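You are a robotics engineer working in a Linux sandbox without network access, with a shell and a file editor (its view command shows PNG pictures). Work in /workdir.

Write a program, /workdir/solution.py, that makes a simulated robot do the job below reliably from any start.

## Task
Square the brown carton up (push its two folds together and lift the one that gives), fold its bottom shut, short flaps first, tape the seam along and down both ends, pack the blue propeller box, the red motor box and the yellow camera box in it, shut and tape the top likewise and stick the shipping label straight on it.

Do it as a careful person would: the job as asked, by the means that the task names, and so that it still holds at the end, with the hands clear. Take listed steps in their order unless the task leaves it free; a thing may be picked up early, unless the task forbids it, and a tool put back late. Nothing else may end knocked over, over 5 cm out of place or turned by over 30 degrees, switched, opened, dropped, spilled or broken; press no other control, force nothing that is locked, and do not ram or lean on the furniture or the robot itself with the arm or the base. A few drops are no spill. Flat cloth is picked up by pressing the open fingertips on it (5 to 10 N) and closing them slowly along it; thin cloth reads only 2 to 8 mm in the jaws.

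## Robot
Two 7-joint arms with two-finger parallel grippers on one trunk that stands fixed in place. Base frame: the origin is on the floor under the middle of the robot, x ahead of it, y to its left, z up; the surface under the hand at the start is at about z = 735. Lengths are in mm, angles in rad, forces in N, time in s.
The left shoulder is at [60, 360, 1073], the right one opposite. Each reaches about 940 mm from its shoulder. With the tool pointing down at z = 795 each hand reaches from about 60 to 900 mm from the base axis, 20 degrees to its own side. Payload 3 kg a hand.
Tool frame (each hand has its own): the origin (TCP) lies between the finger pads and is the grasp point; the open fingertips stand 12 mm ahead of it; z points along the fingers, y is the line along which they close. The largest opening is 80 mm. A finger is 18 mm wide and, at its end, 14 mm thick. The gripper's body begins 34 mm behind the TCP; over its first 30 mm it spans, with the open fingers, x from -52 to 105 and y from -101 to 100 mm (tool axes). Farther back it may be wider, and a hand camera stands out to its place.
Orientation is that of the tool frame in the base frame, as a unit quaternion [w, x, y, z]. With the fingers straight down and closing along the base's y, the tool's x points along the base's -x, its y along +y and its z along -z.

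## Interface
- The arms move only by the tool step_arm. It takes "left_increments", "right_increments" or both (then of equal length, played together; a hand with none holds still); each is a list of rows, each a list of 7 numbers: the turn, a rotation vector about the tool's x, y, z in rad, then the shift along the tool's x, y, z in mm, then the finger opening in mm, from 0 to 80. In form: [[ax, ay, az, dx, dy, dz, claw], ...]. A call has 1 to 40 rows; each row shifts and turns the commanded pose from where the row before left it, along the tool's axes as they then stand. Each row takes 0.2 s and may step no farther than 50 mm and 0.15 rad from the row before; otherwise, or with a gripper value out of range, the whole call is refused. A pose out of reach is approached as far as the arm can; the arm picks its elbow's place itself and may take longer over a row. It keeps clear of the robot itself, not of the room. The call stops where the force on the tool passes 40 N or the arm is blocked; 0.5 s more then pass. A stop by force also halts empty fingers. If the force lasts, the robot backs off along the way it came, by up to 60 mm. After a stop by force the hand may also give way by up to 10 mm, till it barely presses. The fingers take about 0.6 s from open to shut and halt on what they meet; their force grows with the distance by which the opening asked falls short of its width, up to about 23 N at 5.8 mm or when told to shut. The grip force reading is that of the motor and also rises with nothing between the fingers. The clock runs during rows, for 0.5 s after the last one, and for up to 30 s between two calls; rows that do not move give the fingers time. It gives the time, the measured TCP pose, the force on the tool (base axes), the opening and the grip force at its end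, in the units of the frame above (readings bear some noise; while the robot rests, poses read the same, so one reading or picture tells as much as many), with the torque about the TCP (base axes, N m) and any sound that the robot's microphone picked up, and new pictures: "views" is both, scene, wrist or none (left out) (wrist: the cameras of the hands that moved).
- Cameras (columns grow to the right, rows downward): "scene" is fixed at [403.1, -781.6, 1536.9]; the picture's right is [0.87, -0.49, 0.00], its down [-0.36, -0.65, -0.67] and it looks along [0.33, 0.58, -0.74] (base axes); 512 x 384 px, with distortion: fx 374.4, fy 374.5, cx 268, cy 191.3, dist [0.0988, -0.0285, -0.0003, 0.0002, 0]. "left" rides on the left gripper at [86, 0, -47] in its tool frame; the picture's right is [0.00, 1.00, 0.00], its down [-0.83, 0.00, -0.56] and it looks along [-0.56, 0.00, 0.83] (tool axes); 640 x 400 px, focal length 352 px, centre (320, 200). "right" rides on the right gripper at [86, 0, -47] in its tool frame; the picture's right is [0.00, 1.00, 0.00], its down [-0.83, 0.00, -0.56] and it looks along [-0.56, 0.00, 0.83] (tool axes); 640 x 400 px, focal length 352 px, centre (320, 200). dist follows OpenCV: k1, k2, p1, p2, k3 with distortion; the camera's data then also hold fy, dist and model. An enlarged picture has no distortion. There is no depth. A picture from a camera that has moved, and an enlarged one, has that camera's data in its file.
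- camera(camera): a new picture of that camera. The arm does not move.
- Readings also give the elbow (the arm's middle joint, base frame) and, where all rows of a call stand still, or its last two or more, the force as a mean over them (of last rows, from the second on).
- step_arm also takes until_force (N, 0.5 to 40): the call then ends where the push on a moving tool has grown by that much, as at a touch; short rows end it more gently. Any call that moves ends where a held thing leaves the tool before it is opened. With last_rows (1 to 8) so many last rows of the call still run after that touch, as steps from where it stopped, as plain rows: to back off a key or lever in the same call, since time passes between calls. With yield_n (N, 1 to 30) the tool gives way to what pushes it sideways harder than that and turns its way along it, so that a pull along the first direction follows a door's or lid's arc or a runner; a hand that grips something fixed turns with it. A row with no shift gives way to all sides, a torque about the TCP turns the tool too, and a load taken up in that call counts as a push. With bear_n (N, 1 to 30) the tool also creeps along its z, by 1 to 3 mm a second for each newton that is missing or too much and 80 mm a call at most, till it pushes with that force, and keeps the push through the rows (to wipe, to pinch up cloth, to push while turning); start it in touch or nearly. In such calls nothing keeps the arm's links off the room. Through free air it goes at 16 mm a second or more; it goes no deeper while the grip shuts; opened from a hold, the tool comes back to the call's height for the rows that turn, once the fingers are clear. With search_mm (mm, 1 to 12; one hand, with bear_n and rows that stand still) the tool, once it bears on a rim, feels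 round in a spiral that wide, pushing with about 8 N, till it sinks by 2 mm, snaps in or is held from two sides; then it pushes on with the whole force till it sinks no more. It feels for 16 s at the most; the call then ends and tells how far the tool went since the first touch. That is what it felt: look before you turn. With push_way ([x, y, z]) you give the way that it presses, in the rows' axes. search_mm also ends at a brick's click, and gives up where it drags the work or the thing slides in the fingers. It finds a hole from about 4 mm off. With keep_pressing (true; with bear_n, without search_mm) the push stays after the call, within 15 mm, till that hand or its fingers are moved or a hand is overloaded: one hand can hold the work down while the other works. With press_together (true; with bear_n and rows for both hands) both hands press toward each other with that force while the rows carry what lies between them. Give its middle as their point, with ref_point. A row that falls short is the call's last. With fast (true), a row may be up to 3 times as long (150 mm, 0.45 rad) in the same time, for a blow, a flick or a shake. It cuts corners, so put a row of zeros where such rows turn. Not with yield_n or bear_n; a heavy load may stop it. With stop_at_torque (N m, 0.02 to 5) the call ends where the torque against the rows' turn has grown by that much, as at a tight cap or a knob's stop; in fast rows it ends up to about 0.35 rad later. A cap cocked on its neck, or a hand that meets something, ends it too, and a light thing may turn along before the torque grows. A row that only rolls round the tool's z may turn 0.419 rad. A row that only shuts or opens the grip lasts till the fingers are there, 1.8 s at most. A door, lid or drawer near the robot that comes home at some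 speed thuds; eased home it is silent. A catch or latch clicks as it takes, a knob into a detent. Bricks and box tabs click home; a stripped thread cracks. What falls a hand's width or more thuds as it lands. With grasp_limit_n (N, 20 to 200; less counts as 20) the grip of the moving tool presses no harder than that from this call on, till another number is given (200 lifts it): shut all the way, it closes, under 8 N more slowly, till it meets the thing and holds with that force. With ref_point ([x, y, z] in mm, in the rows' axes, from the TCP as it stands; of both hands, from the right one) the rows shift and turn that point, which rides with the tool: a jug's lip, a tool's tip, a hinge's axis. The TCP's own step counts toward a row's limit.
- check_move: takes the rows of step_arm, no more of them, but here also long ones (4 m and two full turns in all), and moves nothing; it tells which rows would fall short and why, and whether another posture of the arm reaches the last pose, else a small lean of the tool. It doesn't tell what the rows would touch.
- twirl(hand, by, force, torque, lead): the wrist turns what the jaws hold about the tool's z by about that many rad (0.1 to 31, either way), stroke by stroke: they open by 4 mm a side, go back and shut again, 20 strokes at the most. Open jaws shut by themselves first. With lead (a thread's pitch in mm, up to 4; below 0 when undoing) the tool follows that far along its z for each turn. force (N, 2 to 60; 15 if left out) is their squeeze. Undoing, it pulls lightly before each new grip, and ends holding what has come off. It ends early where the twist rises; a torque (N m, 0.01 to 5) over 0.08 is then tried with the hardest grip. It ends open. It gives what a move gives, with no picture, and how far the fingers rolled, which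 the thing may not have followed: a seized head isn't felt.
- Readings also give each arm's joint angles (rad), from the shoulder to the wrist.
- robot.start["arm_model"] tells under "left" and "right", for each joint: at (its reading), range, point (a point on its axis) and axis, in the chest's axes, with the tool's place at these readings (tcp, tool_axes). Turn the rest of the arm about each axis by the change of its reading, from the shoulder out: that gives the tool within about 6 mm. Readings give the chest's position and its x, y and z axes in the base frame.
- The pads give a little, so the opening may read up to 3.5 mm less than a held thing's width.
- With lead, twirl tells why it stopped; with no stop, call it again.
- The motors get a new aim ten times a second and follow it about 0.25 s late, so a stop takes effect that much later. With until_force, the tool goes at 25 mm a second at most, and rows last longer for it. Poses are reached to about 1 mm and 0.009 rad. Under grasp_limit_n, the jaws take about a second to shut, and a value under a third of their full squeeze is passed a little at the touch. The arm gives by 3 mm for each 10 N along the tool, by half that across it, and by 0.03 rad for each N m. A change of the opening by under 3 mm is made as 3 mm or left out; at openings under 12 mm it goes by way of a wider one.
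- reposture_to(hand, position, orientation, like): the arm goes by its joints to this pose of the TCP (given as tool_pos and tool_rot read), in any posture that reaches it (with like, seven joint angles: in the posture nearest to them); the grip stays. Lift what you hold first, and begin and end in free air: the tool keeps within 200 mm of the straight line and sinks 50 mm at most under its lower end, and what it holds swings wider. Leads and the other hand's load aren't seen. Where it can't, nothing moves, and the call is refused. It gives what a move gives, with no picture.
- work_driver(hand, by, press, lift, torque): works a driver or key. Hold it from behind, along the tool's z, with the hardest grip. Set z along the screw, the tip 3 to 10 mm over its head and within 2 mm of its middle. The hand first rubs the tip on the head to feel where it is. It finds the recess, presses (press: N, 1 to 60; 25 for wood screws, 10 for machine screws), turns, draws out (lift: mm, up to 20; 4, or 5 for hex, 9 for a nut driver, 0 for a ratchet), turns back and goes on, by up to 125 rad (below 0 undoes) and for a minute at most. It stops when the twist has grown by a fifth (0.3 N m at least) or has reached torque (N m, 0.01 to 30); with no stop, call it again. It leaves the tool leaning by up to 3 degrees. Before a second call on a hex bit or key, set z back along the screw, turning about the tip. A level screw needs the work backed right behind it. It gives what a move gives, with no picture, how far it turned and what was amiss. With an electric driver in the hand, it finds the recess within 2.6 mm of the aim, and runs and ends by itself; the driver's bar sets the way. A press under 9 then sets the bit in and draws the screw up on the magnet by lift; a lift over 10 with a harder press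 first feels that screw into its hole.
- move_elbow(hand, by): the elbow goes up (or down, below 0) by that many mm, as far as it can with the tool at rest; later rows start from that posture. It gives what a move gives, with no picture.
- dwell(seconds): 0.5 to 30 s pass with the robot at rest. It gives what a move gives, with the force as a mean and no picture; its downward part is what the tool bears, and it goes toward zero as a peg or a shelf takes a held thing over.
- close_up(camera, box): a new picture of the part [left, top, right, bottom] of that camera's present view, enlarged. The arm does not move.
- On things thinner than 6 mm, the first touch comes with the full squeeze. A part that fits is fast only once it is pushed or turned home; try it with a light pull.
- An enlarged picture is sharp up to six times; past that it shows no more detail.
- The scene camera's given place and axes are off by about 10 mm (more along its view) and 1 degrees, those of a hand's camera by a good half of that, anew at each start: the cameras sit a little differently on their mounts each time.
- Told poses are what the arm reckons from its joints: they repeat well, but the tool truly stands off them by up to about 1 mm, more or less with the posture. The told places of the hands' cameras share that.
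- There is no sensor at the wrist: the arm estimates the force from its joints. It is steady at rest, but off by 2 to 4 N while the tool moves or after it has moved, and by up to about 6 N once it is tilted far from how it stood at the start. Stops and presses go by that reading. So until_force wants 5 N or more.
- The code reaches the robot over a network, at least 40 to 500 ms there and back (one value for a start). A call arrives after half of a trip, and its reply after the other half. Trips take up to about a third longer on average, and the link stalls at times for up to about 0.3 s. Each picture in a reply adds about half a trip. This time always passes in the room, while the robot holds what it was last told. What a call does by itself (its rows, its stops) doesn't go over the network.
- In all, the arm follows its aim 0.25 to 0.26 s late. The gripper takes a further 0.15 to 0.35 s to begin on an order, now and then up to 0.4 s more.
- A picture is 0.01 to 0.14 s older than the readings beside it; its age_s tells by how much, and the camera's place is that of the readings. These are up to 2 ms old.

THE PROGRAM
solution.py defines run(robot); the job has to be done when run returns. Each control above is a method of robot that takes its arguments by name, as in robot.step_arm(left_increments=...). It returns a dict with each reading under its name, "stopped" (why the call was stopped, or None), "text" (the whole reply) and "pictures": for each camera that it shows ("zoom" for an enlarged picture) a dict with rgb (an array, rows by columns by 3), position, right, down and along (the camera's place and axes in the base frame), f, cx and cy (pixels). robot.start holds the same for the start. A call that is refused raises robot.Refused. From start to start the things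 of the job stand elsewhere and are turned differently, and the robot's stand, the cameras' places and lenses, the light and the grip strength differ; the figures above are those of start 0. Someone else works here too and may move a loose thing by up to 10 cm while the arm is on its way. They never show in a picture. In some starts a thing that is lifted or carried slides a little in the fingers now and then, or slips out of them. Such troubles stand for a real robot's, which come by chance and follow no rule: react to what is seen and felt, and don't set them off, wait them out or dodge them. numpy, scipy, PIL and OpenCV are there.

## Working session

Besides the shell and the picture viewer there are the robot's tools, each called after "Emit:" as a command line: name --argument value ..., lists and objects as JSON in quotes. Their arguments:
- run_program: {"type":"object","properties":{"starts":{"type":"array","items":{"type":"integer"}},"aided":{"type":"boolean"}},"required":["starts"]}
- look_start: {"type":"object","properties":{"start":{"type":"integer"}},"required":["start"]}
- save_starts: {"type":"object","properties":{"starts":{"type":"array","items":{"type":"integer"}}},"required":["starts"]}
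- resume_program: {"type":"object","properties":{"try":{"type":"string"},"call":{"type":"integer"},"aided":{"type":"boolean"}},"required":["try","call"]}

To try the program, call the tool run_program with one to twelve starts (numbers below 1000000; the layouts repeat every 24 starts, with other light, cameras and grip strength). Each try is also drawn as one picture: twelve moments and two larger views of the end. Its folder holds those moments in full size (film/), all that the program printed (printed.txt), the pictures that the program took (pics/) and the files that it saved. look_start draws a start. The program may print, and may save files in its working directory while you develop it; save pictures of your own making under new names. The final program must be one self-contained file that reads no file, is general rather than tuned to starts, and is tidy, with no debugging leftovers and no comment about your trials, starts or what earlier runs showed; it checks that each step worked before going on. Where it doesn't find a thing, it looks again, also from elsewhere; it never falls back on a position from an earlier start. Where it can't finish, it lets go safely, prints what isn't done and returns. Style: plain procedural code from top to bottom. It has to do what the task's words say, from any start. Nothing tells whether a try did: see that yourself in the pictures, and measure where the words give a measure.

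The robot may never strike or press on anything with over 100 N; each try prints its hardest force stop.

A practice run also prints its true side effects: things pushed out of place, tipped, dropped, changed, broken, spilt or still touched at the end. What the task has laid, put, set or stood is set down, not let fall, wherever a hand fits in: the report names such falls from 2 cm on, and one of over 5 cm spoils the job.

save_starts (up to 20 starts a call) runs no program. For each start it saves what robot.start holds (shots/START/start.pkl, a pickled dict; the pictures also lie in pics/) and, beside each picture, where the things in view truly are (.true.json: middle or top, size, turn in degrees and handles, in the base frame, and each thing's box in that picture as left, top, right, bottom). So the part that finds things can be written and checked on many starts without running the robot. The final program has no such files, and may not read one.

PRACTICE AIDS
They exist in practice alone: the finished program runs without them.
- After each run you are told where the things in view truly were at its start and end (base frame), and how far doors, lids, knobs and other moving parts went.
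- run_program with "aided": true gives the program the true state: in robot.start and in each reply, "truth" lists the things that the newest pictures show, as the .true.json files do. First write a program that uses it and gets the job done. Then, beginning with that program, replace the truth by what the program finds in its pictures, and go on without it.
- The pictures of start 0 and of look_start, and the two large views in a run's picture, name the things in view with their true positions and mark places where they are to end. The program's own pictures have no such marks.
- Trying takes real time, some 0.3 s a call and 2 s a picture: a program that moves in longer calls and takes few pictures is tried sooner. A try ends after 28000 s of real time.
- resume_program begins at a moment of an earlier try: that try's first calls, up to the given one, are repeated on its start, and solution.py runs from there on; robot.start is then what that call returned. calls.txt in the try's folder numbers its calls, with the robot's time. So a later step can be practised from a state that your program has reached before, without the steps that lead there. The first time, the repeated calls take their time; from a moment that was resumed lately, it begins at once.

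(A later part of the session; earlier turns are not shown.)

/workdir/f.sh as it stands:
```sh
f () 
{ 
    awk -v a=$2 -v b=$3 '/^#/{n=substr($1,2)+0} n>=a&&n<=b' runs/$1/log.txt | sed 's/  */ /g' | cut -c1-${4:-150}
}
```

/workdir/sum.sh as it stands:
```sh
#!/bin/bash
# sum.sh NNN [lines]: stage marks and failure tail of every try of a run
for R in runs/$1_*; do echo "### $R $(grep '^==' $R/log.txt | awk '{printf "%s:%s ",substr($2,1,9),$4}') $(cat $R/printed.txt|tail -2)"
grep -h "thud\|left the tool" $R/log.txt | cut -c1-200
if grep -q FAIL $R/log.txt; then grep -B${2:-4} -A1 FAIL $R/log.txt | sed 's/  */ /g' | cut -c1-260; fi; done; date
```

Emit:
run_program --starts '[41,44,45,51,52,53,54,55,56,57,58,59]' --aided true

```text
start 41: the program ran to its end; ended at 852 s after 362 calls; force stops 0; side effects: none; picture: runs/107_start41/film.png
truly, at the start (base frame, mm): brown carton middle [748.0, -165.0, 737.0], turned -95.0 degrees; blue propeller box middle [729.0, 311.0, 750.0], turned 167.0 degrees; brown carton inside top [704.0, -161.0, 823.0], turned -95.0 degrees; red motor box middle [659.0, 141.0, 752.0], turned 101.0 degrees; yellow camera box middle [725.0, 28.0, 752.0], turned 15.0 degrees; shipping label middle [857.0, 89.0, 810.0], turned -90.0 degrees; brown carton front bottom flap middle [655.0, -157.0, 737.0], turned to 0.0 degrees (shut 90.0, open 0.0); brown carton left bottom flap middle [662.0, -122.0, 744.0], turned to 0.0 degrees (shut 90.0, open 0.0); brown carton back bottom flap middle [639.0, -326.0, 747.0], turned to 0.0 degrees (shut 90.0, open 0.0); brown carton right bottom flap middle [640.0, -361.0, 740.0], turned to -0.0 degrees (shut 90.0, open 0.0); brown carton left wall middle [752.0, -131.0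, 744.0], turned to 2.0 degrees (shut 90.0, open 0.0); brown carton back wall middle [733.0, -335.0, 747.0], turned to 178.0 degrees (shut 90.0, open 0.0); brown carton right wall middle [729.0, -370.0, 740.0], turned to 2.0 degrees (shut 90.0, open 0.0); brown carton left top flap middle [841.0, -139.0, 744.0], turned to 0.0 degrees (shut 90.0, open 0.0); brown carton front top flap middle [842.0, -174.0, 737.0], turned to 0.0 degrees (shut 90.0, open 0.0); brown carton back top flap middle [826.0, -343.0, 747.0], turned to 0.0 degrees (shut 90.0, open 0.0)
truly, at the end (base frame, mm): brown carton middle [686.0, -213.0, 787.0], turned -173.0 degrees; shipping label middle [662.0, -84.0, 840.0], turned -82.0 degrees
truly, parts that move: brown carton front bottom flap turns from 90 (shut) to 0 (open) degrees: 0 at the start, 0 to 90.3 on the way, 90 at the end; brown carton left bottom flap turns from 90 (shut) to 0 (open) degrees: 0 at the start, 0 to 167.3 on the way, 89.7 at the end; brown carton back bottom flap turns from 90 (shut) to 0 (open) degrees: 0 at the start, -2.7 to 90.3 on the way, 90 at the end; brown carton right bottom flap turns from 90 (shut) to 0 (open) degrees: -0 at the start, -0 to 172 on the way, 89.7 at the end; brown carton left wall turns from 90 (shut) to 0 (open) degrees: 2 at the start, 2 to 92.7 on the way, 87.7 at the end; brown carton back wall turns from 90 (shut) to 0 (open) degrees: 178 at the start, 87.3 to 178 on the way, 92.3 at the end; brown carton right wall turns from 90 (shut) to 0 (open) degrees: 2 at the start, 2 to 92.7 on the way, 87.7 at the end; brown carton left top flap turns from 90 (shut) to 0 (open) degrees: 0 at the start, 0 to 162.1 on the way, 90.9 at the end

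start 44: the program ran to its end; ended at 861 s after 354 calls; force stops 0; side effects: none; picture: runs/107_start44/film.png
truly, at the start (base frame, mm): brown carton middle [589.0, -142.0, 737.0], turned -81.0 degrees; blue propeller box middle [582.0, 205.0, 750.0], turned 156.0 degrees; brown carton inside top [545.0, -149.0, 823.0], turned -81.0 degrees; red motor box middle [574.0, 67.0, 752.0], turned 17.0 degrees; yellow camera box middle [587.0, 319.0, 752.0], turned 66.0 degrees; shipping label middle [814.0, 70.0, 810.0], turned -107.0 degrees; brown carton front bottom flap middle [496.0, -156.0, 737.0], turned to 0.0 degrees (shut 90.0, open 0.0); brown carton back bottom flap middle [521.0, -324.0, 747.0], turned to 0.0 degrees (shut 90.0, open 0.0); brown carton left bottom flap middle [494.0, -121.0, 744.0], turned to 0.0 degrees (shut 90.0, open 0.0); brown carton right bottom flap middle [530.0, -358.0, 740.0], turned to -0.0 degrees (shut 90.0, open 0.0); brown carton back wall middle [614.0, -310.0, 747.0], turned to 178.0 degrees (shut 90.0, open 0.0); brown carton left wall middle [583.0, -107.0, 744.0], turned to 2.0 degrees (shut 90.0, open 0.0); brown carton right wall middle [619.0, -345.0, 740.0], turned to 2.0 degrees (shut 90.0, open 0.0); brown carton front top flap middle [681.0, -128.0, 737.0], turned to 0.0 degrees (shut 90.0, open 0.0); brown carton left top flap middle [672.0, -94.0, 744.0], turned to 0.0 degrees (shut 90.0, open 0.0); brown carton back top flap middle [707.0, -296.0, 747.0], turned to 0.0 degrees (shut 90.0, open 0.0)
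truly, at the end (base frame, mm): brown carton middle [641.0, -203.0, 787.0], turned -156.0 degrees; shipping label middle [588.0, -84.0, 840.0], turned -66.0 degrees; red tape gun middle [712.0, -517.0, 764.0], turned -12.0 degrees; brown carton right top flap middle [530.0, -155.0, 832.0], turned to 93.3 degrees (shut 90.0, open 0.0); brown carton front top flap middle [623.0, -163.0, 838.0], turned to 90.3 degrees (shut 90.0, open 0.0)
truly, parts that move: brown carton front bottom flap turns from 90 (shut) to 0 (open) degrees: 0 at the start, 0 to 90.3 on the way, 90 at the end; brown carton back bottom flap turns from 90 (shut) to 0 (open) degrees: 0 at the start, -2.9 to 90.3 on the way, 90 at the end; brown carton left bottom flap turns from 90 (shut) to 0 (open) degrees: 0 at the start, 0 to 171.8 on the way, 89.7 at the end; brown carton right bottom flap turns from 90 (shut) to 0 (open) degrees: -0 at the start, -0 to 167.9 on the way, 89.7 at the end; brown carton back wall turns from 90 (shut) to 0 (open) degrees: 178 at the start, 87.2 to 178 on the way, 92.3 at the end; brown carton left wall turns from 90 (shut) to 0 (open) degrees: 2 at the start, 2 to 92.8 on the way, 87.7 at the end; brown carton right wall turns from 90 (shut) to 0 (open) degrees: 2 at the start, 2 to 92.8 on the way, 87.7 at the end; brown carton front top flap turns from 90 (shut) to 0 (open) degrees: 0 at the start, -96.3 to 90.4 on the way, 90.3 at the end

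start 45: the program ran to its end; ended at 930 s after 378 calls; force stops 0; side effects: none; picture: runs/107_start45/film.png
truly, at the start (base frame, mm): brown carton middle [655.0, -220.0, 737.0], turned -90.0 degrees; blue propeller box middle [566.0, 212.0, 750.0], turned -164.0 degrees; brown carton inside top [610.0, -220.0, 823.0], turned -90.0 degrees; red motor box middle [514.0, 53.0, 752.0], turned -21.0 degrees; yellow camera box middle [568.0, -56.0, 752.0], turned 165.0 degrees; shipping label middle [755.0, 35.0, 810.0], turned -90.0 degrees; brown carton back bottom flap middle [561.0, -390.0, 747.0], turned to 0.0 degrees (shut 90.0, open 0.0); brown carton back wall middle [655.0, -390.0, 747.0], turned to 178.0 degrees (shut 90.0, open 0.0); brown carton front bottom flap middle [561.0, -220.0, 737.0], turned to 0.0 degrees (shut 90.0, open 0.0); brown carton left bottom flap middle [565.0, -185.0, 744.0], turned to 0.0 degrees (shut 90.0, open 0.0); brown carton left wall middle [655.0, -185.0, 744.0], turned to 2.0 degrees (shut 90.0, open 0.0); label feeder middle [781.0, 35.0, 772.0], turned -90.0 degrees; brown carton back top flap middle [749.0, -390.0, 747.0], turned to 0.0 degrees (shut 90.0, open 0.0); brown carton front top flap middle [749.0, -220.0, 737.0], turned to 0.0 degrees (shut 90.0, open 0.0); brown carton left top flap middle [745.0, -185.0, 744.0], turned to 0.0 degrees (shut 90.0, open 0.0); red tape gun middle [669.0, -638.0, 764.0], turned 5.0 degrees
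truly, at the end (base frame, mm): brown carton middle [605.0, -238.0, 787.0], turned -162.0 degrees; shipping label middle [557.0, -115.0, 840.0], turned -72.0 degrees; red tape gun middle [671.0, -636.0, 764.0], turned 5.0 degrees; brown carton front top flap middle [591.0, -197.0, 838.0], turned to 90.3 degrees (shut 90.0, open 0.0); brown carton right top flap middle [499.0, -181.0, 832.0], turned to 93.3 degrees (shut 90.0, open 0.0); brown carton right wall middle [459.0, -196.0, 787.0], turned to 87.7 degrees (shut 90.0, open 0.0)
truly, parts that move: brown carton back bottom flap turns from 90 (shut) to 0 (open) degrees: 0 at the start, -2.9 to 90.3 on the way, 90 at the end; brown carton back wall turns from 90 (shut) to 0 (open) degrees: 178 at the start, 88.3 to 178 on the way, 92.3 at the end; brown carton front bottom flap turns from 90 (shut) to 0 (open) degrees: 0 at the start, 0 to 90.3 on the way, 90 at the end; brown carton left bottom flap turns from 90 (shut) to 0 (open) degrees: 0 at the start, 0 to 164.2 on the way, 89.7 at the end; brown carton left wall turns from 90 (shut) to 0 (open) degrees: 2 at the start, 2 to 91.7 on the way, 87.7 at the end; brown carton back top flap turns from 90 (shut) to 0 (open) degrees: 0 at the start, -95.6 to 90.4 on the way, 90.3 at the end; brown carton front top flap turns from 90 (shut) to 0 (open) degrees: 0 at the start, -96.2 to 90.4 on the way, 90.3 at the end; brown carton left top flap turns from 90 (shut) to 0 (open) degrees: 0 at the start, 0 to 162.9 on the way, 91.7 at the end

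start 51: the program ran to its end; ended at 987 s after 419 calls; force stops 0; side effects: none; picture: runs/107_start51/film.png
truly, at the start (base frame, mm): brown carton middle [714.0, -214.0, 737.0], turned -76.0 degrees; blue propeller box middle [715.0, 295.0, 750.0], turned -14.0 degrees; brown carton inside top [671.0, -225.0, 823.0], turned -76.0 degrees; red motor box middle [731.0, 94.0, 752.0], turned -92.0 degrees; yellow camera box middle [832.0, 205.0, 752.0], turned 123.0 degrees; shipping label middle [905.0, 75.0, 810.0], turned -80.0 degrees; brown carton left bottom flap middle [618.0, -203.0, 744.0], turned to 0.0 degrees (shut 90.0, open 0.0); brown carton front bottom flap middle [623.0, -238.0, 737.0], turned to 0.0 degrees (shut 90.0, open 0.0); brown carton back bottom flap middle [666.0, -402.0, 747.0], turned to 0.0 degrees (shut 90.0, open 0.0); brown carton left wall middle [705.0, -180.0, 744.0], turned to 2.0 degrees (shut 90.0, open 0.0); brown carton back wall middle [757.0, -379.0, 747.0], turned to 178.0 degrees (shut 90.0, open 0.0); label feeder middle [930.0, 79.0, 772.0], turned -80.0 degrees
truly, at the end (base frame, mm): brown carton middle [690.0, -200.0, 787.0], turned 174.0 degrees; shipping label middle [700.0, -68.0, 840.0], turned -96.0 degrees
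truly, parts that move: brown carton left bottom flap turns from 90 (shut) to 0 (open) degrees: 0 at the start, 0 to 167.3 on the way, 89.7 at the end; brown carton front bottom flap turns from 90 (shut) to 0 (open) degrees: 0 at the start, 0 to 90.3 on the way, 90 at the end; brown carton back bottom flap turns from 90 (shut) to 0 (open) degrees: 0 at the start, -2.8 to 90.3 on the way, 90 at the end; brown carton left wall turns from 90 (shut) to 0 (open) degrees: 2 at the start, 2 to 92.5 on the way, 87.7 at the end; brown carton back wall turns from 90 (shut) to 0 (open) degrees: 178 at the start, 87.5 to 178 on the way, 92.3 at the end; brown carton right bottom flap turns from 90 (shut) to 0 (open) degrees: -0 at the start, -0 to 172 on the way, 89.7 at the end; brown carton back top flap turns from 90 (shut) to 0 (open) degrees: 0 at the start, -96.4 to 90.4 on the way, 90.3 at the end; brown carton front top flap turns from 90 (shut) to 0 (open) degrees: 0 at the start, -95.8 to 90.3 on the way, 90.3 at the end

start 52: the program ran to its end; ended at 869 s after 343 calls; force stops 0; side effects: none; picture: runs/107_start52/film.png
truly, at the start (base frame, mm): brown carton middle [668.0, -87.0, 737.0], turned -97.0 degrees; blue propeller box middle [633.0, 307.0, 750.0], turned -3.0 degrees; brown carton inside top [623.0, -81.0, 823.0], turned -97.0 degrees; red motor box middle [739.0, 189.0, 752.0], turned 23.0 degrees; yellow camera box middle [583.0, 119.0, 752.0], turned 40.0 degrees; shipping label middle [889.0, 118.0, 810.0], turned -64.0 degrees; brown carton back wall middle [647.0, -255.0, 747.0], turned to 178.0 degrees (shut 90.0, open 0.0); brown carton back bottom flap middle [554.0, -244.0, 747.0], turned to 0.0 degrees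 (shut 90.0, open 0.0); brown carton front bottom flap middle [575.0, -75.0, 737.0], turned to 0.0 degrees (shut 90.0, open 0.0); brown carton left bottom flap middle [583.0, -41.0, 744.0], turned to 0.0 degrees (shut 90.0, open 0.0); brown carton left wall middle [672.0, -52.0, 744.0], turned to 2.0 degrees (shut 90.0, open 0.0); brown carton back top flap middle [740.0, -267.0, 747.0], turned to 0.0 degrees (shut 90.0, open 0.0); brown carton front top flap middle [761.0, -98.0, 737.0], turned to 0.0 degrees (shut 90.0, open 0.0); brown carton left top flap middle [761.0, -63.0, 744.0], turned to 0.0 degrees (shut 90.0, open 0.0); leaflet middle [1032.0, -202.0, 868.0], turned -101.0 degrees
truly, at the end (base frame, mm): brown carton middle [664.0, -211.0, 787.0], turned -164.0 degrees; shipping label middle [626.0, -84.0, 840.0], turned -74.0 degrees; red tape gun middle [803.0, -518.0, 764.0], turned -4.0 degrees
truly, parts that move: brown carton back wall turns from 90 (shut) to 0 (open) degrees: 178 at the start, 87.9 to 178 on the way, 92.3 at the end; brown carton back bottom flap turns from 90 (shut) to 0 (open) degrees: 0 at the start, -2.8 to 90.3 on the way, 90 at the end; brown carton front bottom flap turns from 90 (shut) to 0 (open) degrees: 0 at the start, 0 to 90.3 on the way, 90 at the end; brown carton left bottom flap turns from 90 (shut) to 0 (open) degrees: 0 at the start, 0 to 168 on the way, 89.7 at the end; brown carton left wall turns from 90 (shut) to 0 (open) degrees: 2 at the start, 2 to 92.1 on the way, 87.7 at the end; brown carton back top flap turns from 90 (shut) to 0 (open) degrees: 0 at the start, -95.7 to 90.4 on the way, 90.3 at the end; brown carton front top flap turns from 90 (shut) to 0 (open) degrees: 0 at the start, -96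 to 90.3 on the way, 90.2 at the end; brown carton left top flap turns from 90 (shut) to 0 (open) degrees: 0 at the start, 0 to 161.1 on the way, 91.8 at the end

start 53: the program ran to its end; ended at 893 s after 368 calls; force stops 0; side effects: none; picture: runs/107_start53/film.png
truly, at the start (base frame, mm): brown carton middle [770.0, -228.0, 737.0], turned -95.0 degrees; blue propeller box middle [734.0, 2.0, 750.0], turned -73.0 degrees; brown carton inside top [725.0, -224.0, 823.0], turned -95.0 degrees; red motor box middle [630.0, 151.0, 752.0], turned -101.0 degrees; yellow camera box middle [588.0, 17.0, 752.0], turned 58.0 degrees; shipping label middle [846.0, 39.0, 810.0], turned -103.0 degrees; brown carton back bottom flap middle [660.0, -388.0, 747.0], turned to 0.0 degrees (shut 90.0, open 0.0); brown carton right bottom flap middle [661.0, -424.0, 740.0], turned to -0.0 degrees (shut 90.0, open 0.0); brown carton front bottom flap middle [676.0, -219.0, 737.0], turned to 0.0 degrees (shut 90.0, open 0.0); brown carton left bottom flap middle [684.0, -185.0, 744.0], turned to 0.0 degrees (shut 90.0, open 0.0); brown carton back wall middle [754.0, -397.0, 747.0], turned to 178.0 degrees (shut 90.0, open 0.0); brown carton left wall middle [773.0, -193.0, 744.0], turned to 2.0 degrees (shut 90.0, open 0.0); label feeder middle [871.0, 33.0, 772.0], turned -103.0 degrees
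truly, at the end (base frame, mm): brown carton middle [658.0, -220.0, 787.0], turned -166.0 degrees; shipping label middle [636.0, -90.0, 840.0], turned -76.0 degrees; brown carton front top flap middle [648.0, -178.0, 838.0], turned to 90.2 degrees (shut 90.0, open 0.0); brown carton right top flap middle [557.0, -155.0, 832.0], turned to 92.8 degrees (shut 90.0, open 0.0)
truly, parts that move: brown carton back bottom flap turns from 90 (shut) to 0 (open) degrees: 0 at the start, -2.8 to 90.3 on the way, 90 at the end; brown carton right bottom flap turns from 90 (shut) to 0 (open) degrees: -0 at the start, -0 to 172 on the way, 89.7 at the end; brown carton front bottom flap turns from 90 (shut) to 0 (open) degrees: 0 at the start, 0 to 90.3 on the way, 90 at the end; brown carton left bottom flap turns from 90 (shut) to 0 (open) degrees: 0 at the start, 0 to 168.4 on the way, 89.7 at the end; brown carton back wall turns from 90 (shut) to 0 (open) degrees: 178 at the start, 88.2 to 178 on the way, 92.3 at the end; brown carton left wall turns from 90 (shut) to 0 (open) degrees: 2 at the start, 2 to 91.8 on the way, 87.7 at the end; brown carton back top flap turns from 90 (shut) to 0 (open) degrees: 0 at the start, -95.5 to 90.4 on the way, 90.3 at the end; brown carton front top flap turns from 90 (shut) to 0 (open) degrees: 0 at the start, -96.9 to 90.4 on the way, 90.2 at the end

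start 54: the program ran to its end; ended at 889 s after 374 calls; force stops 0; side effects: none; picture: runs/107_start54/film.png
truly, at the start (base frame, mm): brown carton middle [662.0, -179.0, 737.0], turned -77.0 degrees; blue propeller box middle [734.0, 244.0, 750.0], turned 18.0 degrees; brown carton inside top [619.0, -189.0, 823.0], turned -77.0 degrees; red motor box middle [624.0, 128.0, 752.0], turned 19.0 degrees; yellow camera box middle [570.0, 34.0, 752.0], turned 71.0 degrees; shipping label middle [797.0, 54.0, 810.0], turned -66.0 degrees; brown carton front bottom flap middle [571.0, -200.0, 737.0], turned to 0.0 degrees (shut 90.0, open 0.0); brown carton left wall middle [654.0, -145.0, 744.0], turned to 2.0 degrees (shut 90.0, open 0.0); brown carton left bottom flap middle [567.0, -165.0, 744.0], turned to 0.0 degrees (shut 90.0, open 0.0); brown carton back wall middle [700.0, -344.0, 747.0], turned to 178.0 degrees (shut 90.0, open 0.0); brown carton back bottom flap middle [609.0, -365.0, 747.0], turned to 0.0 degrees (shut 90.0, open 0.0); brown carton left top flap middle [742.0, -125.0, 744.0], turned to 0.0 degrees (shut 90.0, open 0.0); brown carton front top flap middle [754.0, -158.0, 737.0], turned to 0.0 degrees (shut 90.0, open 0.0); brown carton right wall middle [708.0, -379.0, 740.0], turned to 2.0 degrees (shut 90.0, open 0.0); brown carton right bottom flap middle [620.0, -399.0, 740.0], turned to -0.0 degrees (shut 90.0, open 0.0); brown carton back top flap middle [792.0, -324.0, 747.0], turned to 0.0 degrees (shut 90.0, open 0.0)
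truly, at the end (base frame, mm): brown carton middle [654.0, -270.0, 787.0], turned -171.0 degrees; shipping label middle [634.0, -142.0, 840.0], turned -81.0 degrees; red tape gun middle [706.0, -562.0, 764.0], turned 7.0 degrees; brown carton front top flap middle [648.0, -227.0, 838.0], turned to 90.3 degrees (shut 90.0, open 0.0); brown carton right top flap middle [560.0, -195.0, 832.0], turned to 93.4 degrees (shut 90.0, open 0.0); brown carton right wall middle [518.0, -203.0, 787.0], turned to 87.7 degrees (shut 90.0, open 0.0)
truly, parts that move: brown carton front bottom flap turns from 90 (shut) to 0 (open) degrees: 0 at the start, 0 to 90.3 on the way, 90 at the end; brown carton left wall turns from 90 (shut) to 0 (open) degrees: 2 at the start, 2 to 91.9 on the way, 87.7 at the end; brown carton left bottom flap turns from 90 (shut) to 0 (open) degrees: 0 at the start, 0 to 168.5 on the way, 89.7 at the end; brown carton back wall turns from 90 (shut) to 0 (open) degrees: 178 at the start, 88.1 to 178 on the way, 92.3 at the end; brown carton back bottom flap turns from 90 (shut) to 0 (open) degrees: 0 at the start, -2.8 to 90.3 on the way, 90 at the end; brown carton left top flap turns from 90 (shut) to 0 (open) degrees: 0 at the start, 0 to 162.9 on the way, 92.4 at the end; brown carton front top flap turns from 90 (shut) to 0 (open) degrees: 0 at the start, -96.5 to 90.3 on the way, 90.3 at the end; brown carton right wall turns from 90 (shut) to 0 (open) degrees: 2 at the start, 2 to 91.9 on the way, 87.7 at the end

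start 55: the program ran to its end; ended at 449 s after 182 calls; force stops 1, the hardest at 40 N; side effects: none; picture: runs/107_start55/film.png
truly, at the start (base frame, mm): brown carton middle [761.0, -243.0, 737.0], turned -94.0 degrees; blue propeller box middle [628.0, 91.0, 750.0], turned 17.0 degrees; brown carton inside top [716.0, -239.0, 823.0], turned -94.0 degrees; red motor box middle [591.0, -53.0, 752.0], turned -67.0 degrees; yellow camera box middle [647.0, 246.0, 752.0], turned -56.0 degrees; shipping label middle [820.0, 94.0, 810.0], turned -98.0 degrees; label feeder middle [846.0, 90.0, 772.0], turned -98.0 degrees; brown carton back bottom flap middle [654.0, -405.0, 747.0], turned to 0.0 degrees (shut 90.0, open 0.0); brown carton right bottom flap middle [655.0, -440.0, 740.0], turned to -0.0 degrees (shut 90.0, open 0.0); brown carton front bottom flap middle [667.0, -235.0, 737.0], turned to 0.0 degrees (shut 90.0, open 0.0); brown carton left bottom flap middle [674.0, -201.0, 744.0], turned to 0.0 degrees (shut 90.0, open 0.0); brown carton back wall middle [748.0, -412.0, 747.0], turned to 178.0 degrees (shut 90.0, open 0.0); brown carton right wall middle [745.0, -447.0, 740.0], turned to 2.0 degrees (shut 90.0, open 0.0); brown carton left wall middle [763.0, -208.0, 744.0], turned to 2.0 degrees (shut 90.0, open 0.0)
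truly, at the end (base frame, mm): brown carton middle [587.0, -225.0, 787.0], turned 155.0 degrees; blue propeller box middle [798.0, 285.0, 750.0], turned 0.0 degrees; brown carton inside top [623.0, -146.0, 743.0], turned 155.0 degrees; red motor box middle [573.0, 151.0, 752.0], turned -90.0 degrees; yellow camera box middle [647.0, 246.0, 752.0], turned -56.0 degrees; shipping label middle [820.0, 94.0, 810.0], turned -98.0 degrees; brown carton front top flap middle [586.0, -228.0, 881.0], turned to -4.7 degrees (shut 90.0, open 0.0); red tape gun middle [705.0, -640.0, 764.0], turned -11.0 degrees; brown carton left top flap middle [731.0, -195.0, 877.0], turned to 0.0 degrees (shut 90.0, open 0.0)
truly, parts that move: brown carton back bottom flap turns from 90 (shut) to 0 (open) degrees: 0 at the start, -2.8 to 90.3 on the way, 90.1 at the end; brown carton right bottom flap turns from 90 (shut) to 0 (open) degrees: -0 at the start, -0 to 172 on the way, 89.9 at the end; brown carton front bottom flap turns from 90 (shut) to 0 (open) degrees: 0 at the start, 0 to 90.3 on the way, 90.2 at the end; brown carton left bottom flap turns from 90 (shut) to 0 (open) degrees: 0 at the start, 0 to 167.7 on the way, 89.9 at the end; brown carton back wall turns from 90 (shut) to 0 (open) degrees: 178 at the start, 87.9 to 178 on the way, 92.3 at the end; brown carton right wall turns from 90 (shut) to 0 (open) degrees: 2 at the start, 2 to 92.1 on the way, 87.7 at the end; brown carton left wall turns from 90 (shut) to 0 (open) degrees: 2 at the start, 2 to 92.1 on the way, 87.7 at the end; brown carton back top flap turns from 90 (shut) to 0 (open) degrees: 0 at the start, -15.3 to 1.3 on the way, -3.6 at the end

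start 56: the program ran to its end; ended at 848 s after 344 calls; force stops 0; side effects: none; picture: runs/107_start56/film.png
truly, at the start (base frame, mm): brown carton middle [705.0, -70.0, 737.0], turned -90.0 degrees; blue propeller box middle [747.0, 333.0, 750.0], turned 92.0 degrees; brown carton inside top [660.0, -70.0, 823.0], turned -90.0 degrees; red motor box middle [651.0, 280.0, 752.0], turned -178.0 degrees; yellow camera box middle [554.0, 326.0, 752.0], turned -17.0 degrees; shipping label middle [805.0, 185.0, 810.0], turned -90.0 degrees; brown carton front bottom flap middle [611.0, -70.0, 737.0], turned to 0.0 degrees (shut 90.0, open 0.0); brown carton left bottom flap middle [615.0, -35.0, 744.0], turned to 0.0 degrees (shut 90.0, open 0.0); brown carton back bottom flap middle [611.0, -240.0, 747.0], turned to 0.0 degrees (shut 90.0, open 0.0); brown carton left wall middle [705.0, -35.0, 744.0], turned to 2.0 degrees (shut 90.0, open 0.0); brown carton back wall middle [705.0, -240.0, 747.0], turned to 178.0 degrees (shut 90.0, open 0.0); brown carton right bottom flap middle [615.0, -275.0, 740.0], turned to -0.0 degrees (shut 90.0, open 0.0); brown carton right wall middle [705.0, -275.0, 740.0], turned to 2.0 degrees (shut 90.0, open 0.0); brown carton left top flap middle [795.0, -35.0, 744.0], turned to 0.0 degrees (shut 90.0, open 0.0); brown carton front top flap middle [799.0, -70.0, 737.0], turned to 0.0 degrees (shut 90.0, open 0.0); brown carton back top flap middle [799.0, -240.0, 747.0], turned to 0.0 degrees (shut 90.0, open 0.0)
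truly, at the end (base frame, mm): brown carton middle [659.0, -205.0, 787.0], turned -165.0 degrees; shipping label middle [620.0, -80.0, 840.0], turned -75.0 degrees; red tape gun middle [722.0, -488.0, 764.0], turned 5.0 degrees
truly, parts that move: brown carton front bottom flap turns from 90 (shut) to 0 (open) degrees: 0 at the start, 0 to 90.3 on the way, 90 at the end; brown carton left bottom flap turns from 90 (shut) to 0 (open) degrees: 0 at the start, 0 to 171.8 on the way, 89.7 at the end; brown carton back bottom flap turns from 90 (shut) to 0 (open) degrees: 0 at the start, -2.7 to 90.3 on the way, 90 at the end; brown carton left wall turns from 90 (shut) to 0 (open) degrees: 2 at the start, 2 to 92.4 on the way, 87.7 at the end; brown carton back wall turns from 90 (shut) to 0 (open) degrees: 178 at the start, 87.6 to 178 on the way, 92.3 at the end; brown carton right bottom flap turns from 90 (shut) to 0 (open) degrees: -0 at the start, -0 to 168.4 on the way, 89.7 at the end; brown carton right wall turns from 90 (shut) to 0 (open) degrees: 2 at the start, 2 to 92.4 on the way, 87.7 at the end; brown carton left top flap turns from 90 (shut) to 0 (open) degrees: 0 at the start, 0 to 161.9 on the way, 91.3 at the end

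start 57: the program ran to its end; ended at 1007 s after 358 calls; force stops 0; side effects: none; picture: runs/107_start57/film.png
truly, at the start (base frame, mm): brown carton middle [673.0, -100.0, 737.0], turned -67.0 degrees; blue propeller box middle [635.0, 159.0, 750.0], turned -178.0 degrees; brown carton inside top [632.0, -117.0, 823.0], turned -67.0 degrees; red motor box middle [725.0, 86.0, 752.0], turned -168.0 degrees; yellow camera box middle [760.0, 256.0, 752.0], turned -148.0 degrees; shipping label middle [831.0, 68.0, 810.0], turned -101.0 degrees; brown carton front bottom flap middle [587.0, -136.0, 737.0], turned to 0.0 degrees (shut 90.0, open 0.0); brown carton left bottom flap middle [577.0, -102.0, 744.0], turned to 0.0 degrees (shut 90.0, open 0.0); brown carton back bottom flap middle [652.0, -293.0, 747.0], turned to 0.0 degrees (shut 90.0, open 0.0); brown carton left wall middle [659.0, -67.0, 744.0], turned to 2.0 degrees (shut 90.0, open 0.0); brown carton back wall middle [739.0, -256.0, 747.0], turned to 178.0 degrees (shut 90.0, open 0.0); brown carton left top flap middle [742.0, -33.0, 744.0], turned to 0.0 degrees (shut 90.0, open 0.0); brown carton front top flap middle [760.0, -63.0, 737.0], turned to 0.0 degrees (shut 90.0, open 0.0); brown carton back top flap middle [825.0, -220.0, 747.0], turned to 0.0 degrees (shut 90.0, open 0.0); label feeder middle [857.0, 63.0, 772.0], turned -101.0 degrees
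truly, at the end (base frame, mm): brown carton middle [659.0, -219.0, 787.0], turned -166.0 degrees; shipping label middle [623.0, -91.0, 840.0], turned -77.0 degrees; brown carton front top flap middle [648.0, -177.0, 838.0], turned to 90.3 degrees (shut 90.0, open 0.0); brown carton right top flap middle [557.0, -154.0, 832.0], turned to 93.1 degrees (shut 90.0, open 0.0)
truly, parts that move: brown carton front bottom flap turns from 90 (shut) to 0 (open) degrees: 0 at the start, 0 to 90.3 on the way, 90 at the end; brown carton left bottom flap turns from 90 (shut) to 0 (open) degrees: 0 at the start, 0 to 171.2 on the way, 89.7 at the end; brown carton back bottom flap turns from 90 (shut) to 0 (open) degrees: 0 at the start, -2.7 to 90.3 on the way, 90 at the end; brown carton left wall turns from 90 (shut) to 0 (open) degrees: 2 at the start, 2 to 92.4 on the way, 87.7 at the end; brown carton back wall turns from 90 (shut) to 0 (open) degrees: 178 at the start, 87.6 to 178 on the way, 92.3 at the end; brown carton left top flap turns from 90 (shut) to 0 (open) degrees: 0 at the start, 0 to 160.2 on the way, 94 at the end; brown carton front top flap turns from 90 (shut) to 0 (open) degrees: 0 at the start, -96.6 to 90.4 on the way, 90.3 at the end; brown carton back top flap turns from 90 (shut) to 0 (open) degrees: 0 at the start, -96.3 to 90.4 on the way, 90.2 at the end

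start 58: the program ran to its end; ended at 891 s after 369 calls; force stops 0; side effects: none; picture: runs/107_start58/film.png
truly, at the start (base frame, mm): brown carton middle [644.0, -124.0, 737.0], turned -97.0 degrees; blue propeller box middle [600.0, 280.0, 750.0], turned -41.0 degrees; brown carton inside top [600.0, -119.0, 823.0], turned -97.0 degrees; red motor box middle [602.0, 73.0, 752.0], turned 123.0 degrees; yellow camera box middle [514.0, 61.0, 752.0], turned -106.0 degrees; shipping label middle [790.0, 82.0, 810.0], turned -96.0 degrees; brown carton back bottom flap middle [531.0, -282.0, 747.0], turned to 0.0 degrees (shut 90.0, open 0.0); brown carton right bottom flap middle [531.0, -318.0, 740.0], turned to -0.0 degrees (shut 90.0, open 0.0); brown carton back wall middle [624.0, -293.0, 747.0], turned to 178.0 degrees (shut 90.0, open 0.0); brown carton front bottom flap middle [551.0, -113.0, 737.0], turned to 0.0 degrees (shut 90.0, open 0.0); brown carton right wall middle [620.0, -328.0, 740.0], turned to 2.0 degrees (shut 90.0, open 0.0); brown carton left bottom flap middle [559.0, -79.0, 744.0], turned to 0.0 degrees (shut 90.0, open 0.0); brown carton left wall middle [648.0, -89.0, 744.0], turned to 2.0 degrees (shut 90.0, open 0.0); brown carton back top flap middle [718.0, -304.0, 747.0], turned to 0.0 degrees (shut 90.0, open 0.0); brown carton right top flap middle [710.0, -338.0, 740.0], turned to -0.0 degrees (shut 90.0, open 0.0); brown carton front top flap middle [737.0, -135.0, 737.0], turned to 0.0 degrees (shut 90.0, open 0.0)
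truly, at the end (base frame, mm): brown carton middle [639.0, -198.0, 787.0], turned -156.0 degrees; shipping label middle [579.0, -80.0, 840.0], turned -67.0 degrees; red tape gun middle [739.0, -515.0, 764.0], turned 6.0 degrees
truly, parts that move: brown carton back bottom flap turns from 90 (shut) to 0 (open) degrees: 0 at the start, -2.8 to 90.3 on the way, 90 at the end; brown carton right bottom flap turns from 90 (shut) to 0 (open) degrees: -0 at the start, -0 to 172 on the way, 89.7 at the end; brown carton back wall turns from 90 (shut) to 0 (open) degrees: 178 at the start, 88.2 to 178 on the way, 92.3 at the end; brown carton front bottom flap turns from 90 (shut) to 0 (open) degrees: 0 at the start, 0 to 90.3 on the way, 90 at the end; brown carton right wall turns from 90 (shut) to 0 (open) degrees: 2 at the start, 2 to 91.8 on the way, 87.7 at the end; brown carton left bottom flap turns from 90 (shut) to 0 (open) degrees: 0 at the start, 0 to 170.1 on the way, 89.7 at the end; brown carton left wall turns from 90 (shut) to 0 (open) degrees: 2 at the start, 2 to 91.8 on the way, 87.7 at the end; brown carton back top flap turns from 90 (shut) to 0 (open) degrees: 0 at the start, -95.4 to 90.4 on the way, 90.3 at the end

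start 59: the program ran to its end; ended at 1044 s after 406 calls; force stops 0; side effects: none; picture: runs/107_start59/film.png
truly, at the start (base frame, mm): brown carton middle [768.0, -254.0, 737.0], turned -116.0 degrees; blue propeller box middle [788.0, 166.0, 750.0], turned 133.0 degrees; brown carton inside top [728.0, -234.0, 823.0], turned -116.0 degrees; red motor box middle [738.0, -37.0, 752.0], turned -7.0 degrees; yellow camera box middle [629.0, 122.0, 752.0], turned 58.0 degrees; shipping label middle [875.0, -15.0, 810.0], turned -113.0 degrees; brown carton back bottom flap middle [609.0, -365.0, 747.0], turned to 0.0 degrees (shut 90.0, open 0.0); brown carton right bottom flap middle [597.0, -398.0, 740.0], turned to -0.0 degrees (shut 90.0, open 0.0); brown carton back wall middle [693.0, -406.0, 747.0], turned to 178.0 degrees (shut 90.0, open 0.0); brown carton right wall middle [678.0, -438.0, 740.0], turned to 2.0 degrees (shut 90.0, open 0.0); brown carton front bottom flap middle [684.0, -212.0, 737.0], turned to 0.0 degrees (shut 90.0, open 0.0); label feeder middle [899.0, -26.0, 772.0], turned -113.0 degrees; brown carton left bottom flap middle [703.0, -182.0, 744.0], turned to 0.0 degrees (shut 90.0, open 0.0); brown carton back top flap middle [778.0, -448.0, 747.0], turned to 0.0 degrees (shut 90.0, open 0.0); brown carton right top flap middle [759.0, -477.0, 740.0], turned to -0.0 degrees (shut 90.0, open 0.0); brown carton left wall middle [784.0, -222.0, 744.0], turned to 2.0 degrees (shut 90.0, open 0.0)
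truly, at the end (base frame, mm): brown carton middle [683.0, -224.0, 787.0], turned -173.0 degrees; blue propeller box middle [666.0, -135.0, 753.0], turned -83.0 degrees; red motor box middle [662.0, -100.0, 786.0], turned -83.0 degrees; yellow camera box middle [673.0, -175.0, 786.0], turned -84.0 degrees; shipping label middle [875.0, -15.0, 810.0], turned -113.0 degrees; brown carton front top flap middle [679.0, -191.0, 865.0], turned to 51.1 degrees (shut 90.0, open 0.0)
truly, parts that move: brown carton back bottom flap turns from 90 (shut) to 0 (open) degrees: 0 at the start, -2.8 to 90.3 on the way, 90 at the end; brown carton right bottom flap turns from 90 (shut) to 0 (open) degrees: -0 at the start, -0 to 172 on the way, 89.7 at the end; brown carton back wall turns from 90 (shut) to 0 (open) degrees: 178 at the start, 87 to 178 on the way, 92.3 at the end; brown carton right wall turns from 90 (shut) to 0 (open) degrees: 2 at the start, 2 to 93 on the way, 87.7 at the end; brown carton front bottom flap turns from 90 (shut) to 0 (open) degrees: 0 at the start, 0 to 90.3 on the way, 90 at the end; brown carton left bottom flap turns from 90 (shut) to 0 (open) degrees: 0 at the start, 0 to 163.3 on the way, 89.7 at the end; brown carton back top flap turns from 90 (shut) to 0 (open) degrees: 0 at the start, -95.9 to 90.4 on the way, 51.4 at the end; brown carton right top flap turns from 90 (shut) to 0 (open) degrees: -0 at the start, -0 to 162.5 on the way, 92.7 at the end
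```

```bash
cd /workdir; ./sum.sh 107 14
```

```text
### runs/107_start41 survey:10 clear_the:36 square_ca:64 fold_bott:97 tape_bott:144 open_top:181 pack_boxe:237 fold_top:273 tape_top:321 stick_lab:360 hands_cle:362  
### runs/107_start44 survey:10 clear_the:24 square_ca:49 fold_bott:84 tape_bott:131 open_top:166 pack_boxe:222 fold_top:259 tape_top:309 stick_lab:351 hands_cle:354  
### runs/107_start45 survey:10 clear_the:37 square_ca:64 fold_bott:99 tape_bott:148 open_top:184 pack_boxe:243 fold_top:279 tape_top:329 stick_lab:376 hands_cle:378  
#256 l(472,-73,813) e(0,1,0) F(-1,1,1) g14 r(686,-168,813) e(1,-1,0) F(2,-1,0) g14 stopped in row 1 (left hand): the held thing left the tool; the commanded pose is now the measured one 
### runs/107_start51 survey:11 clear_the:37 square_ca:75 fold_bott:110 tape_bott:157 open_top:189 pack_boxe:258 fold_top:293 tape_top:371 stick_lab:417 hands_cle:419  
#199 l(720,264,985) e(68,373,20) F(-1,0,0) g0 stopped in row 6 (left hand): the held thing left the tool; the commanded pose is now the measured one heard: thud
#271 l(539,-72,813) e(-1,0,0) F(0,1,2) g13 r(754,-167,812) e(0,-1,-1) F(1,-2,-1) g14 stopped in row 1 (left hand): the held thing left the tool; the commanded pose is now the measured one 
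#310 r(843,-632,807) e(0,0,-2) F(0,-1,1) g0 stopped in row 3 (right hand): the held thing left the tool; the commanded pose is now the measured one 
### runs/107_start52 survey:10 clear_the:24 square_ca:51 fold_bott:85 tape_bott:133 open_top:164 pack_boxe:218 fold_top:253 tape_top:302 stick_lab:340 hands_cle:343  
### runs/107_start53 survey:10 clear_the:42 square_ca:67 fold_bott:102 tape_bott:152 open_top:188 pack_boxe:242 fold_top:279 tape_top:327 stick_lab:365 hands_cle:368  
### runs/107_start54 survey:10 clear_the:37 square_ca:62 fold_bott:97 tape_bott:145 open_top:181 pack_boxe:238 fold_top:276 tape_top:324 stick_lab:372 hands_cle:374  
### runs/107_start55 survey:10 clear_the:37 square_ca:62 fold_bott:96 tape_bott:146  
#163 r(685,-328,1102) e(0,0,-1) F(0,1,-3) g80 
 look q0.91 n1 (636,-150,16) err (0,-1,0)
#165 r(659,-234,959) e(0,-1,0) F(0,0,-2) g50 
#166 r(659,-233,905) e(0,0,0) F(0,-1,-1) g50 
#167 r(659,-233,905) e(0,0,0) F(0,-1,-1) g3 
#168 r(593,-199,905) e(0,0,0) F(2,-1,-2) g3 
#169 r(593,-199,905) e(0,0,0) F(1,-1,-2) g40 
#170 r(592,-199,964) e(0,0,0) F(-1,0,-3) g40 
#171 r(552,-289,1102) e(-1,0,0) F(0,0,-2) g80 
 look q0.83 n1 (627,-120,-25) err (-1,1,-1)
#173 l(590,6,1031) e(0,1,1) F(0,1,-2) g0 
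#174 l(660,71,1030) e(71,65,0) F(0,1,-1) g0 
#175 l(653,-64,968) e(-1,0,1) F(-1,1,-1) g0 r(600,-177,967) e(-1,0,1) F(-1,0,-3) g0 
#176 l(665,-38,917) e(-32,-67,72) F(-2,-1,2) g0 r(588,-202,916) e(30,66,71) F(2,2,2) g6 stopped in row 13 (right hand): the force on the tool passed its limit at 40 N (the readings are from after the stop); the commanded pose is now the measured one 
FAIL Blocked('a hand ran into something') [('open_top', 1722), ('spread_long_flaps', 1479), ('move', 145)]
 q [ 0.52 0.76 -0.15 1.42 0.97 1.21 1.07] [-0.45 0.24 0.69 2.35 1.39 0.47 0.94]
### runs/107_start56 survey:10 clear_the:13 square_ca:40 fold_bott:75 tape_bott:122 open_top:157 pack_boxe:216 fold_top:256 tape_top:302 stick_lab:341 hands_cle:343  
### runs/107_start57 survey:10 clear_the:25 square_ca:53 fold_bott:87 tape_bott:134 open_top:170 pack_boxe:231 fold_top:269 tape_top:317 stick_lab:356 hands_cle:358  
#246 l(524,-73,814) e(1,-1,1) F(2,-2,2) g15 r(735,-171,813) e(1,-1,0) F(0,-2,4) g16 stopped in row 3 (right hand): the held thing left the tool; the commanded pose is now the measured one 
### runs/107_start58 survey:10 clear_the:38 square_ca:67 fold_bott:101 tape_bott:147 open_top:184 pack_boxe:243 fold_top:278 tape_top:327 stick_lab:366 hands_cle:369  
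#256 l(484,-70,813) e(1,1,0) F(1,1,3) g14 r(697,-168,812) e(0,-2,0) F(0,0,-1) g14 stopped in row 1 (right hand): the held thing left the tool; the commanded pose is now the measured one 
### runs/107_start59 survey:10 clear_the:46 square_ca:78 fold_bott:113 tape_bott:162 open_top:193 pack_boxe:262 fold_top:298  
#30 l(738,-37,806) e(-112,-312,-2) F(-2,2,-1) g0 stopped in row 1 (left hand): the held thing left the tool; the commanded pose is now the measured one 
#239 l(624,250,797) e(0,-1,0) F(0,2,-3) g34 stopped in row 2 (left hand): the held thing left the tool; the commanded pose is now the measured one 
#276 l(540,-68,813) e(0,1,0) F(-2,1,-2) g15 r(752,-166,812) e(1,0,-1) F(3,-2,-2) g15 stopped in row 3 (left hand): the held thing left the tool; the commanded pose is now the measured one 
#384 l(420,300,1090) e(0,0,0) F(-1,1,-3) g80 
#385 l(571,-41,992) e(151,-341,-98) F(0,1,-1) g80 
 look q0.64 n1 (670,-138,7) err (0,0,0)
#387 l(585,-149,932) e(-1,0,0) F(0,0,-2) g80 
#388 l(585,-148,875) e(-1,1,1) F(-1,2,2) g40 
#389 l(585,-149,852) e(0,0,8) F(-4,3,15) g39 
 look q0.76 n1 (670,-138,7) err (0,0,0)
#391 r(698,-602,1000) e(0,1,1) F(3,-1,2) g80 
#393 l(420,300,1089) e(0,0,-1) F(0,2,-2) g80 r(693,-319,1083) e(-1,1,1) F(4,-2,-1) g80 
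#394 r(694,-321,1082) e(1,-1,0) F(2,-2,-1) g80 
 look q0.66 n1 (669,-137,7) err (0,1,0)
#397 r(827,-118,899) e(1,-1,0) F(2,-1,-1) g80 
#399 r(532,-154,924) e(1,0,1) F(3,-3,0) g80 
#401 r(698,-603,999) e(-1,0,0) F(4,-2,0) g80 
FAIL Trouble('the tape did not take') [('tape_top', 1738), ('tape', 1403)]
 q [ 0.35 -0.59 -0.17 2.59 -0.1 1.14 0.25] [ 0.39 0.56 -0.89 1.76 0.66 0.9 -0.76]
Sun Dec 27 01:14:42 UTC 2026
```

```bash
cd /workdir; . f.sh; f 107_start55 146 182 220; echo; f 107_start59 298 345 200
```

```text
#147 r(676,-295,1042) e(-1,0,-1) F(0,0,-4) g80 
#148 r(519,-520,1090) e(-1,0,0) F(1,0,-2) g80 
#149 r(519,-520,1090) e(-1,0,0) F(1,0,-2) g80 
#150 r(676,-295,1088) e(156,225,-2) F(0,1,-3) g80 
#151 r(676,-295,1043) e(0,0,0) F(-1,-1,-2) g80 
#152 r(676,-296,1043) e(0,0,0) F(1,1,-3) g80 
#153 l(420,300,1090) e(0,0,0) F(-1,1,0) g80 
#154 l(570,61,1080) e(150,-239,-10) F(0,2,-1) g80 
#155 l(589,2,1022) e(1,1,-1) F(0,1,-1) g80 r(672,-281,1022) e(0,0,-1) F(0,0,-2) g80 
#156 l(598,-30,853) e(1,1,-1) F(0,2,-1) g80 r(663,-249,854) e(0,1,0) F(1,0,-3) g80 
#157 l(604,-42,854) e(1,6,0) F(-6,13,0) g80 r(661,-238,854) e(3,-6,0) F(3,-12,-4) g80 
#158 l(603,-42,916) e(1,6,-1) F(-4,12,-3) g80 r(660,-238,918) e(3,-6,0) F(4,-11,-4) g80 
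#159 l(608,-52,917) e(1,6,-1) F(-5,12,-2) g80 r(663,-249,917) e(3,-7,-1) F(4,-10,-3) g80 
#160 l(608,-52,825) e(0,6,0) F(-6,11,-2) g80 r(663,-249,825) e(3,-6,0) F(4,-9,-2) g80 
#161 l(604,-43,811) e(0,1,1) F(0,0,0) g80 r(665,-255,810) e(0,1,0) F(-1,3,-3) g80 
#162 l(590,6,963) e(1,0,0) F(-1,1,-1) g80 r(679,-306,963) e(0,0,0) F(-1,0,-4) g80 
#163 r(685,-328,1102) e(0,0,-1) F(0,1,-3) g80 
 look q0.91 n1 (636,-150,16) err (0,-1,0)
#165 r(659,-234,959) e(0,-1,0) F(0,0,-2) g50 
#166 r(659,-233,905) e(0,0,0) F(0,-1,-1) g50 
#167 r(659,-233,905) e(0,0,0) F(0,-1,-1) g3 
#168 r(593,-199,905) e(0,0,0) F(2,-1,-2) g3 
#169 r(593,-199,905) e(0,0,0) F(1,-1,-2) g40 
#170 r(592,-199,964) e(0,0,0) F(-1,0,-3) g40 
#171 r(552,-289,1102) e(-1,0,0) F(0,0,-2) g80 
 look q0.83 n1 (627,-120,-25) err (-1,1,-1)
#173 l(590,6,1031) e(0,1,1) F(0,1,-2) g0 
#174 l(660,71,1030) e(71,65,0) F(0,1,-1) g0 
#175 l(653,-64,968) e(-1,0,1) F(-1,1,-1) g0 r(600,-177,967) e(-1,0,1) F(-1,0,-3) g0 
#176 l(665,-38,917) e(-32,-67,72) F(-2,-1,2) g0 r(588,-202,916) e(30,66,71) F(2,2,2) g6 stopped in row 13 (right hand): the force on the tool passed its limit at 40 N (the readings are from after the stop); the commanded
FAIL Blocked('a hand ran into something') [('open_top', 1722), ('spread_long_flaps', 1479), ('move', 145)]
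 q [ 0.52 0.76 -0.15 1.42 0.97 1.21 1.07] [-0.45 0.24 0.69 2.35 1.39 0.47 0.94]
 snap s01
 T (595,-201,787,155,90) bbF=90 btF=-15 fbF=90 ftF=-16 lbF=90 lW=88 rbF=90
letting go
#178 r(587,-201,914) e(-1,0,154) F(0,2,1) g0 stopped in row 2 (right hand): the force on the tool changed by as much as was asked; the commanded pose now lies on the row's line, as far along as the tool got 
#179 l(665,-40,919) e(0,-2,2) F(-1,-1,4) g20 r(587,-199,915) e(0,2,1) F(-1,2,0) g20 M-0.28 gf0 
#180 l(686,6,967) e(0,-1,0) F(0,1,-1) g20 r(566,-247,963) e(0,-1,-1) F(0,1,-3) g20 M0.03 gf0 
#181 l(420,300,1089) e(0,0,-1) F(0,1,0) g80 r(521,-523,1086) e(1,-3,-4) F(1,1,-2) g80 
#182 r(520,-520,1090) e(0,0,0) F(0,-1,-4) g80 

#299 r(695,-321,1084) e(-1,0,1) F(3,-2,-1) g80 
#300 r(696,-321,1082) e(0,1,0) F(3,-2,0) g80 
#301 l(654,-18,992) e(-1,0,0) F(-1,-1,0) g80 
#302 l(572,-42,992) e(-82,-23,0) F(-1,0,-2) g80 
 look q0.58 n1 (672,-140,8) err (0,0,0)
#304 l(588,-152,933) e(0,0,1) F(1,2,0) g80 
#305 l(588,-153,876) e(0,-1,2) F(-1,2,2) g40 
#306 l(588,-154,852) e(0,-1,8) F(-3,1,13) g39 
 look q0.74 n1 (672,-140,8) err (0,0,0)
#308 r(700,-602,1000) e(1,0,1) F(1,-1,-1) g80 
#310 l(420,300,1089) e(0,0,-1) F(1,0,-1) g80 r(699,-322,1082) e(1,0,0) F(3,-1,0) g80 
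 look q0.67 n1 (671,-139,8) err (0,0,0)
#313 r(829,-117,898) e(2,0,0) F(2,-2,1) g80 
#314 r(826,-118,899) e(-1,0,0) F(2,-2,0) g80 
#316 r(533,-160,924) e(0,-1,1) F(3,-1,1) g80 
#318 r(700,-603,1000) e(0,-1,1) F(2,-1,1) g80 
#320 r(697,-322,1083) e(0,0,0) F(2,-2,0) g80 
#321 l(420,300,1089) e(0,0,-1) F(-2,2,-2) g80 
#322 l(572,-42,992) e(152,-342,-98) F(-1,1,-2) g80 
 look q0.64 n1 (671,-139,8) err (0,1,0)
#324 l(586,-150,932) e(-1,0,0) F(0,2,-1) g80 
#325 l(586,-150,875) e(-1,1,1) F(-1,0,2) g40 
#326 l(586,-151,852) e(0,-1,8) F(-4,2,15) g39 
 look q0.80 n1 (671,-139,8) err (0,0,0)
#328 r(700,-603,999) e(0,-1,0) F(3,-2,0) g80 
#330 l(420,301,1089) e(0,1,-1) F(-1,2,-3) g80 r(695,-322,1082) e(0,-1,0) F(3,-1,-2) g80 
 look q0.63 n1 (671,-138,8) err (0,1,0)
#333 r(826,-118,899) e(-1,0,0) F(4,-1,1) g80 
#335 r(532,-158,925) e(-1,-2,2) F(3,-1,1) g80 
#336 r(534,-157,923) e(1,0,0) F(1,-1,0) g80 
#338 r(700,-602,1000) e(1,0,0) F(2,0,1) g80 
#340 r(695,-320,1083) e(0,0,1) F(3,-2,0) g80 
#341 l(420,301,1089) e(0,1,-1) F(0,0,-2) g80 
#342 l(572,-41,992) e(152,-341,-98) F(0,2,-1) g80 
 look q0.64 n1 (670,-138,8) err (0,1,0)
#344 l(585,-149,932) e(-1,1,0) F(-1,2,-2) g80 
#345 l(586,-148,875) e(0,1,1) F(-1,2,1) g40 
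```

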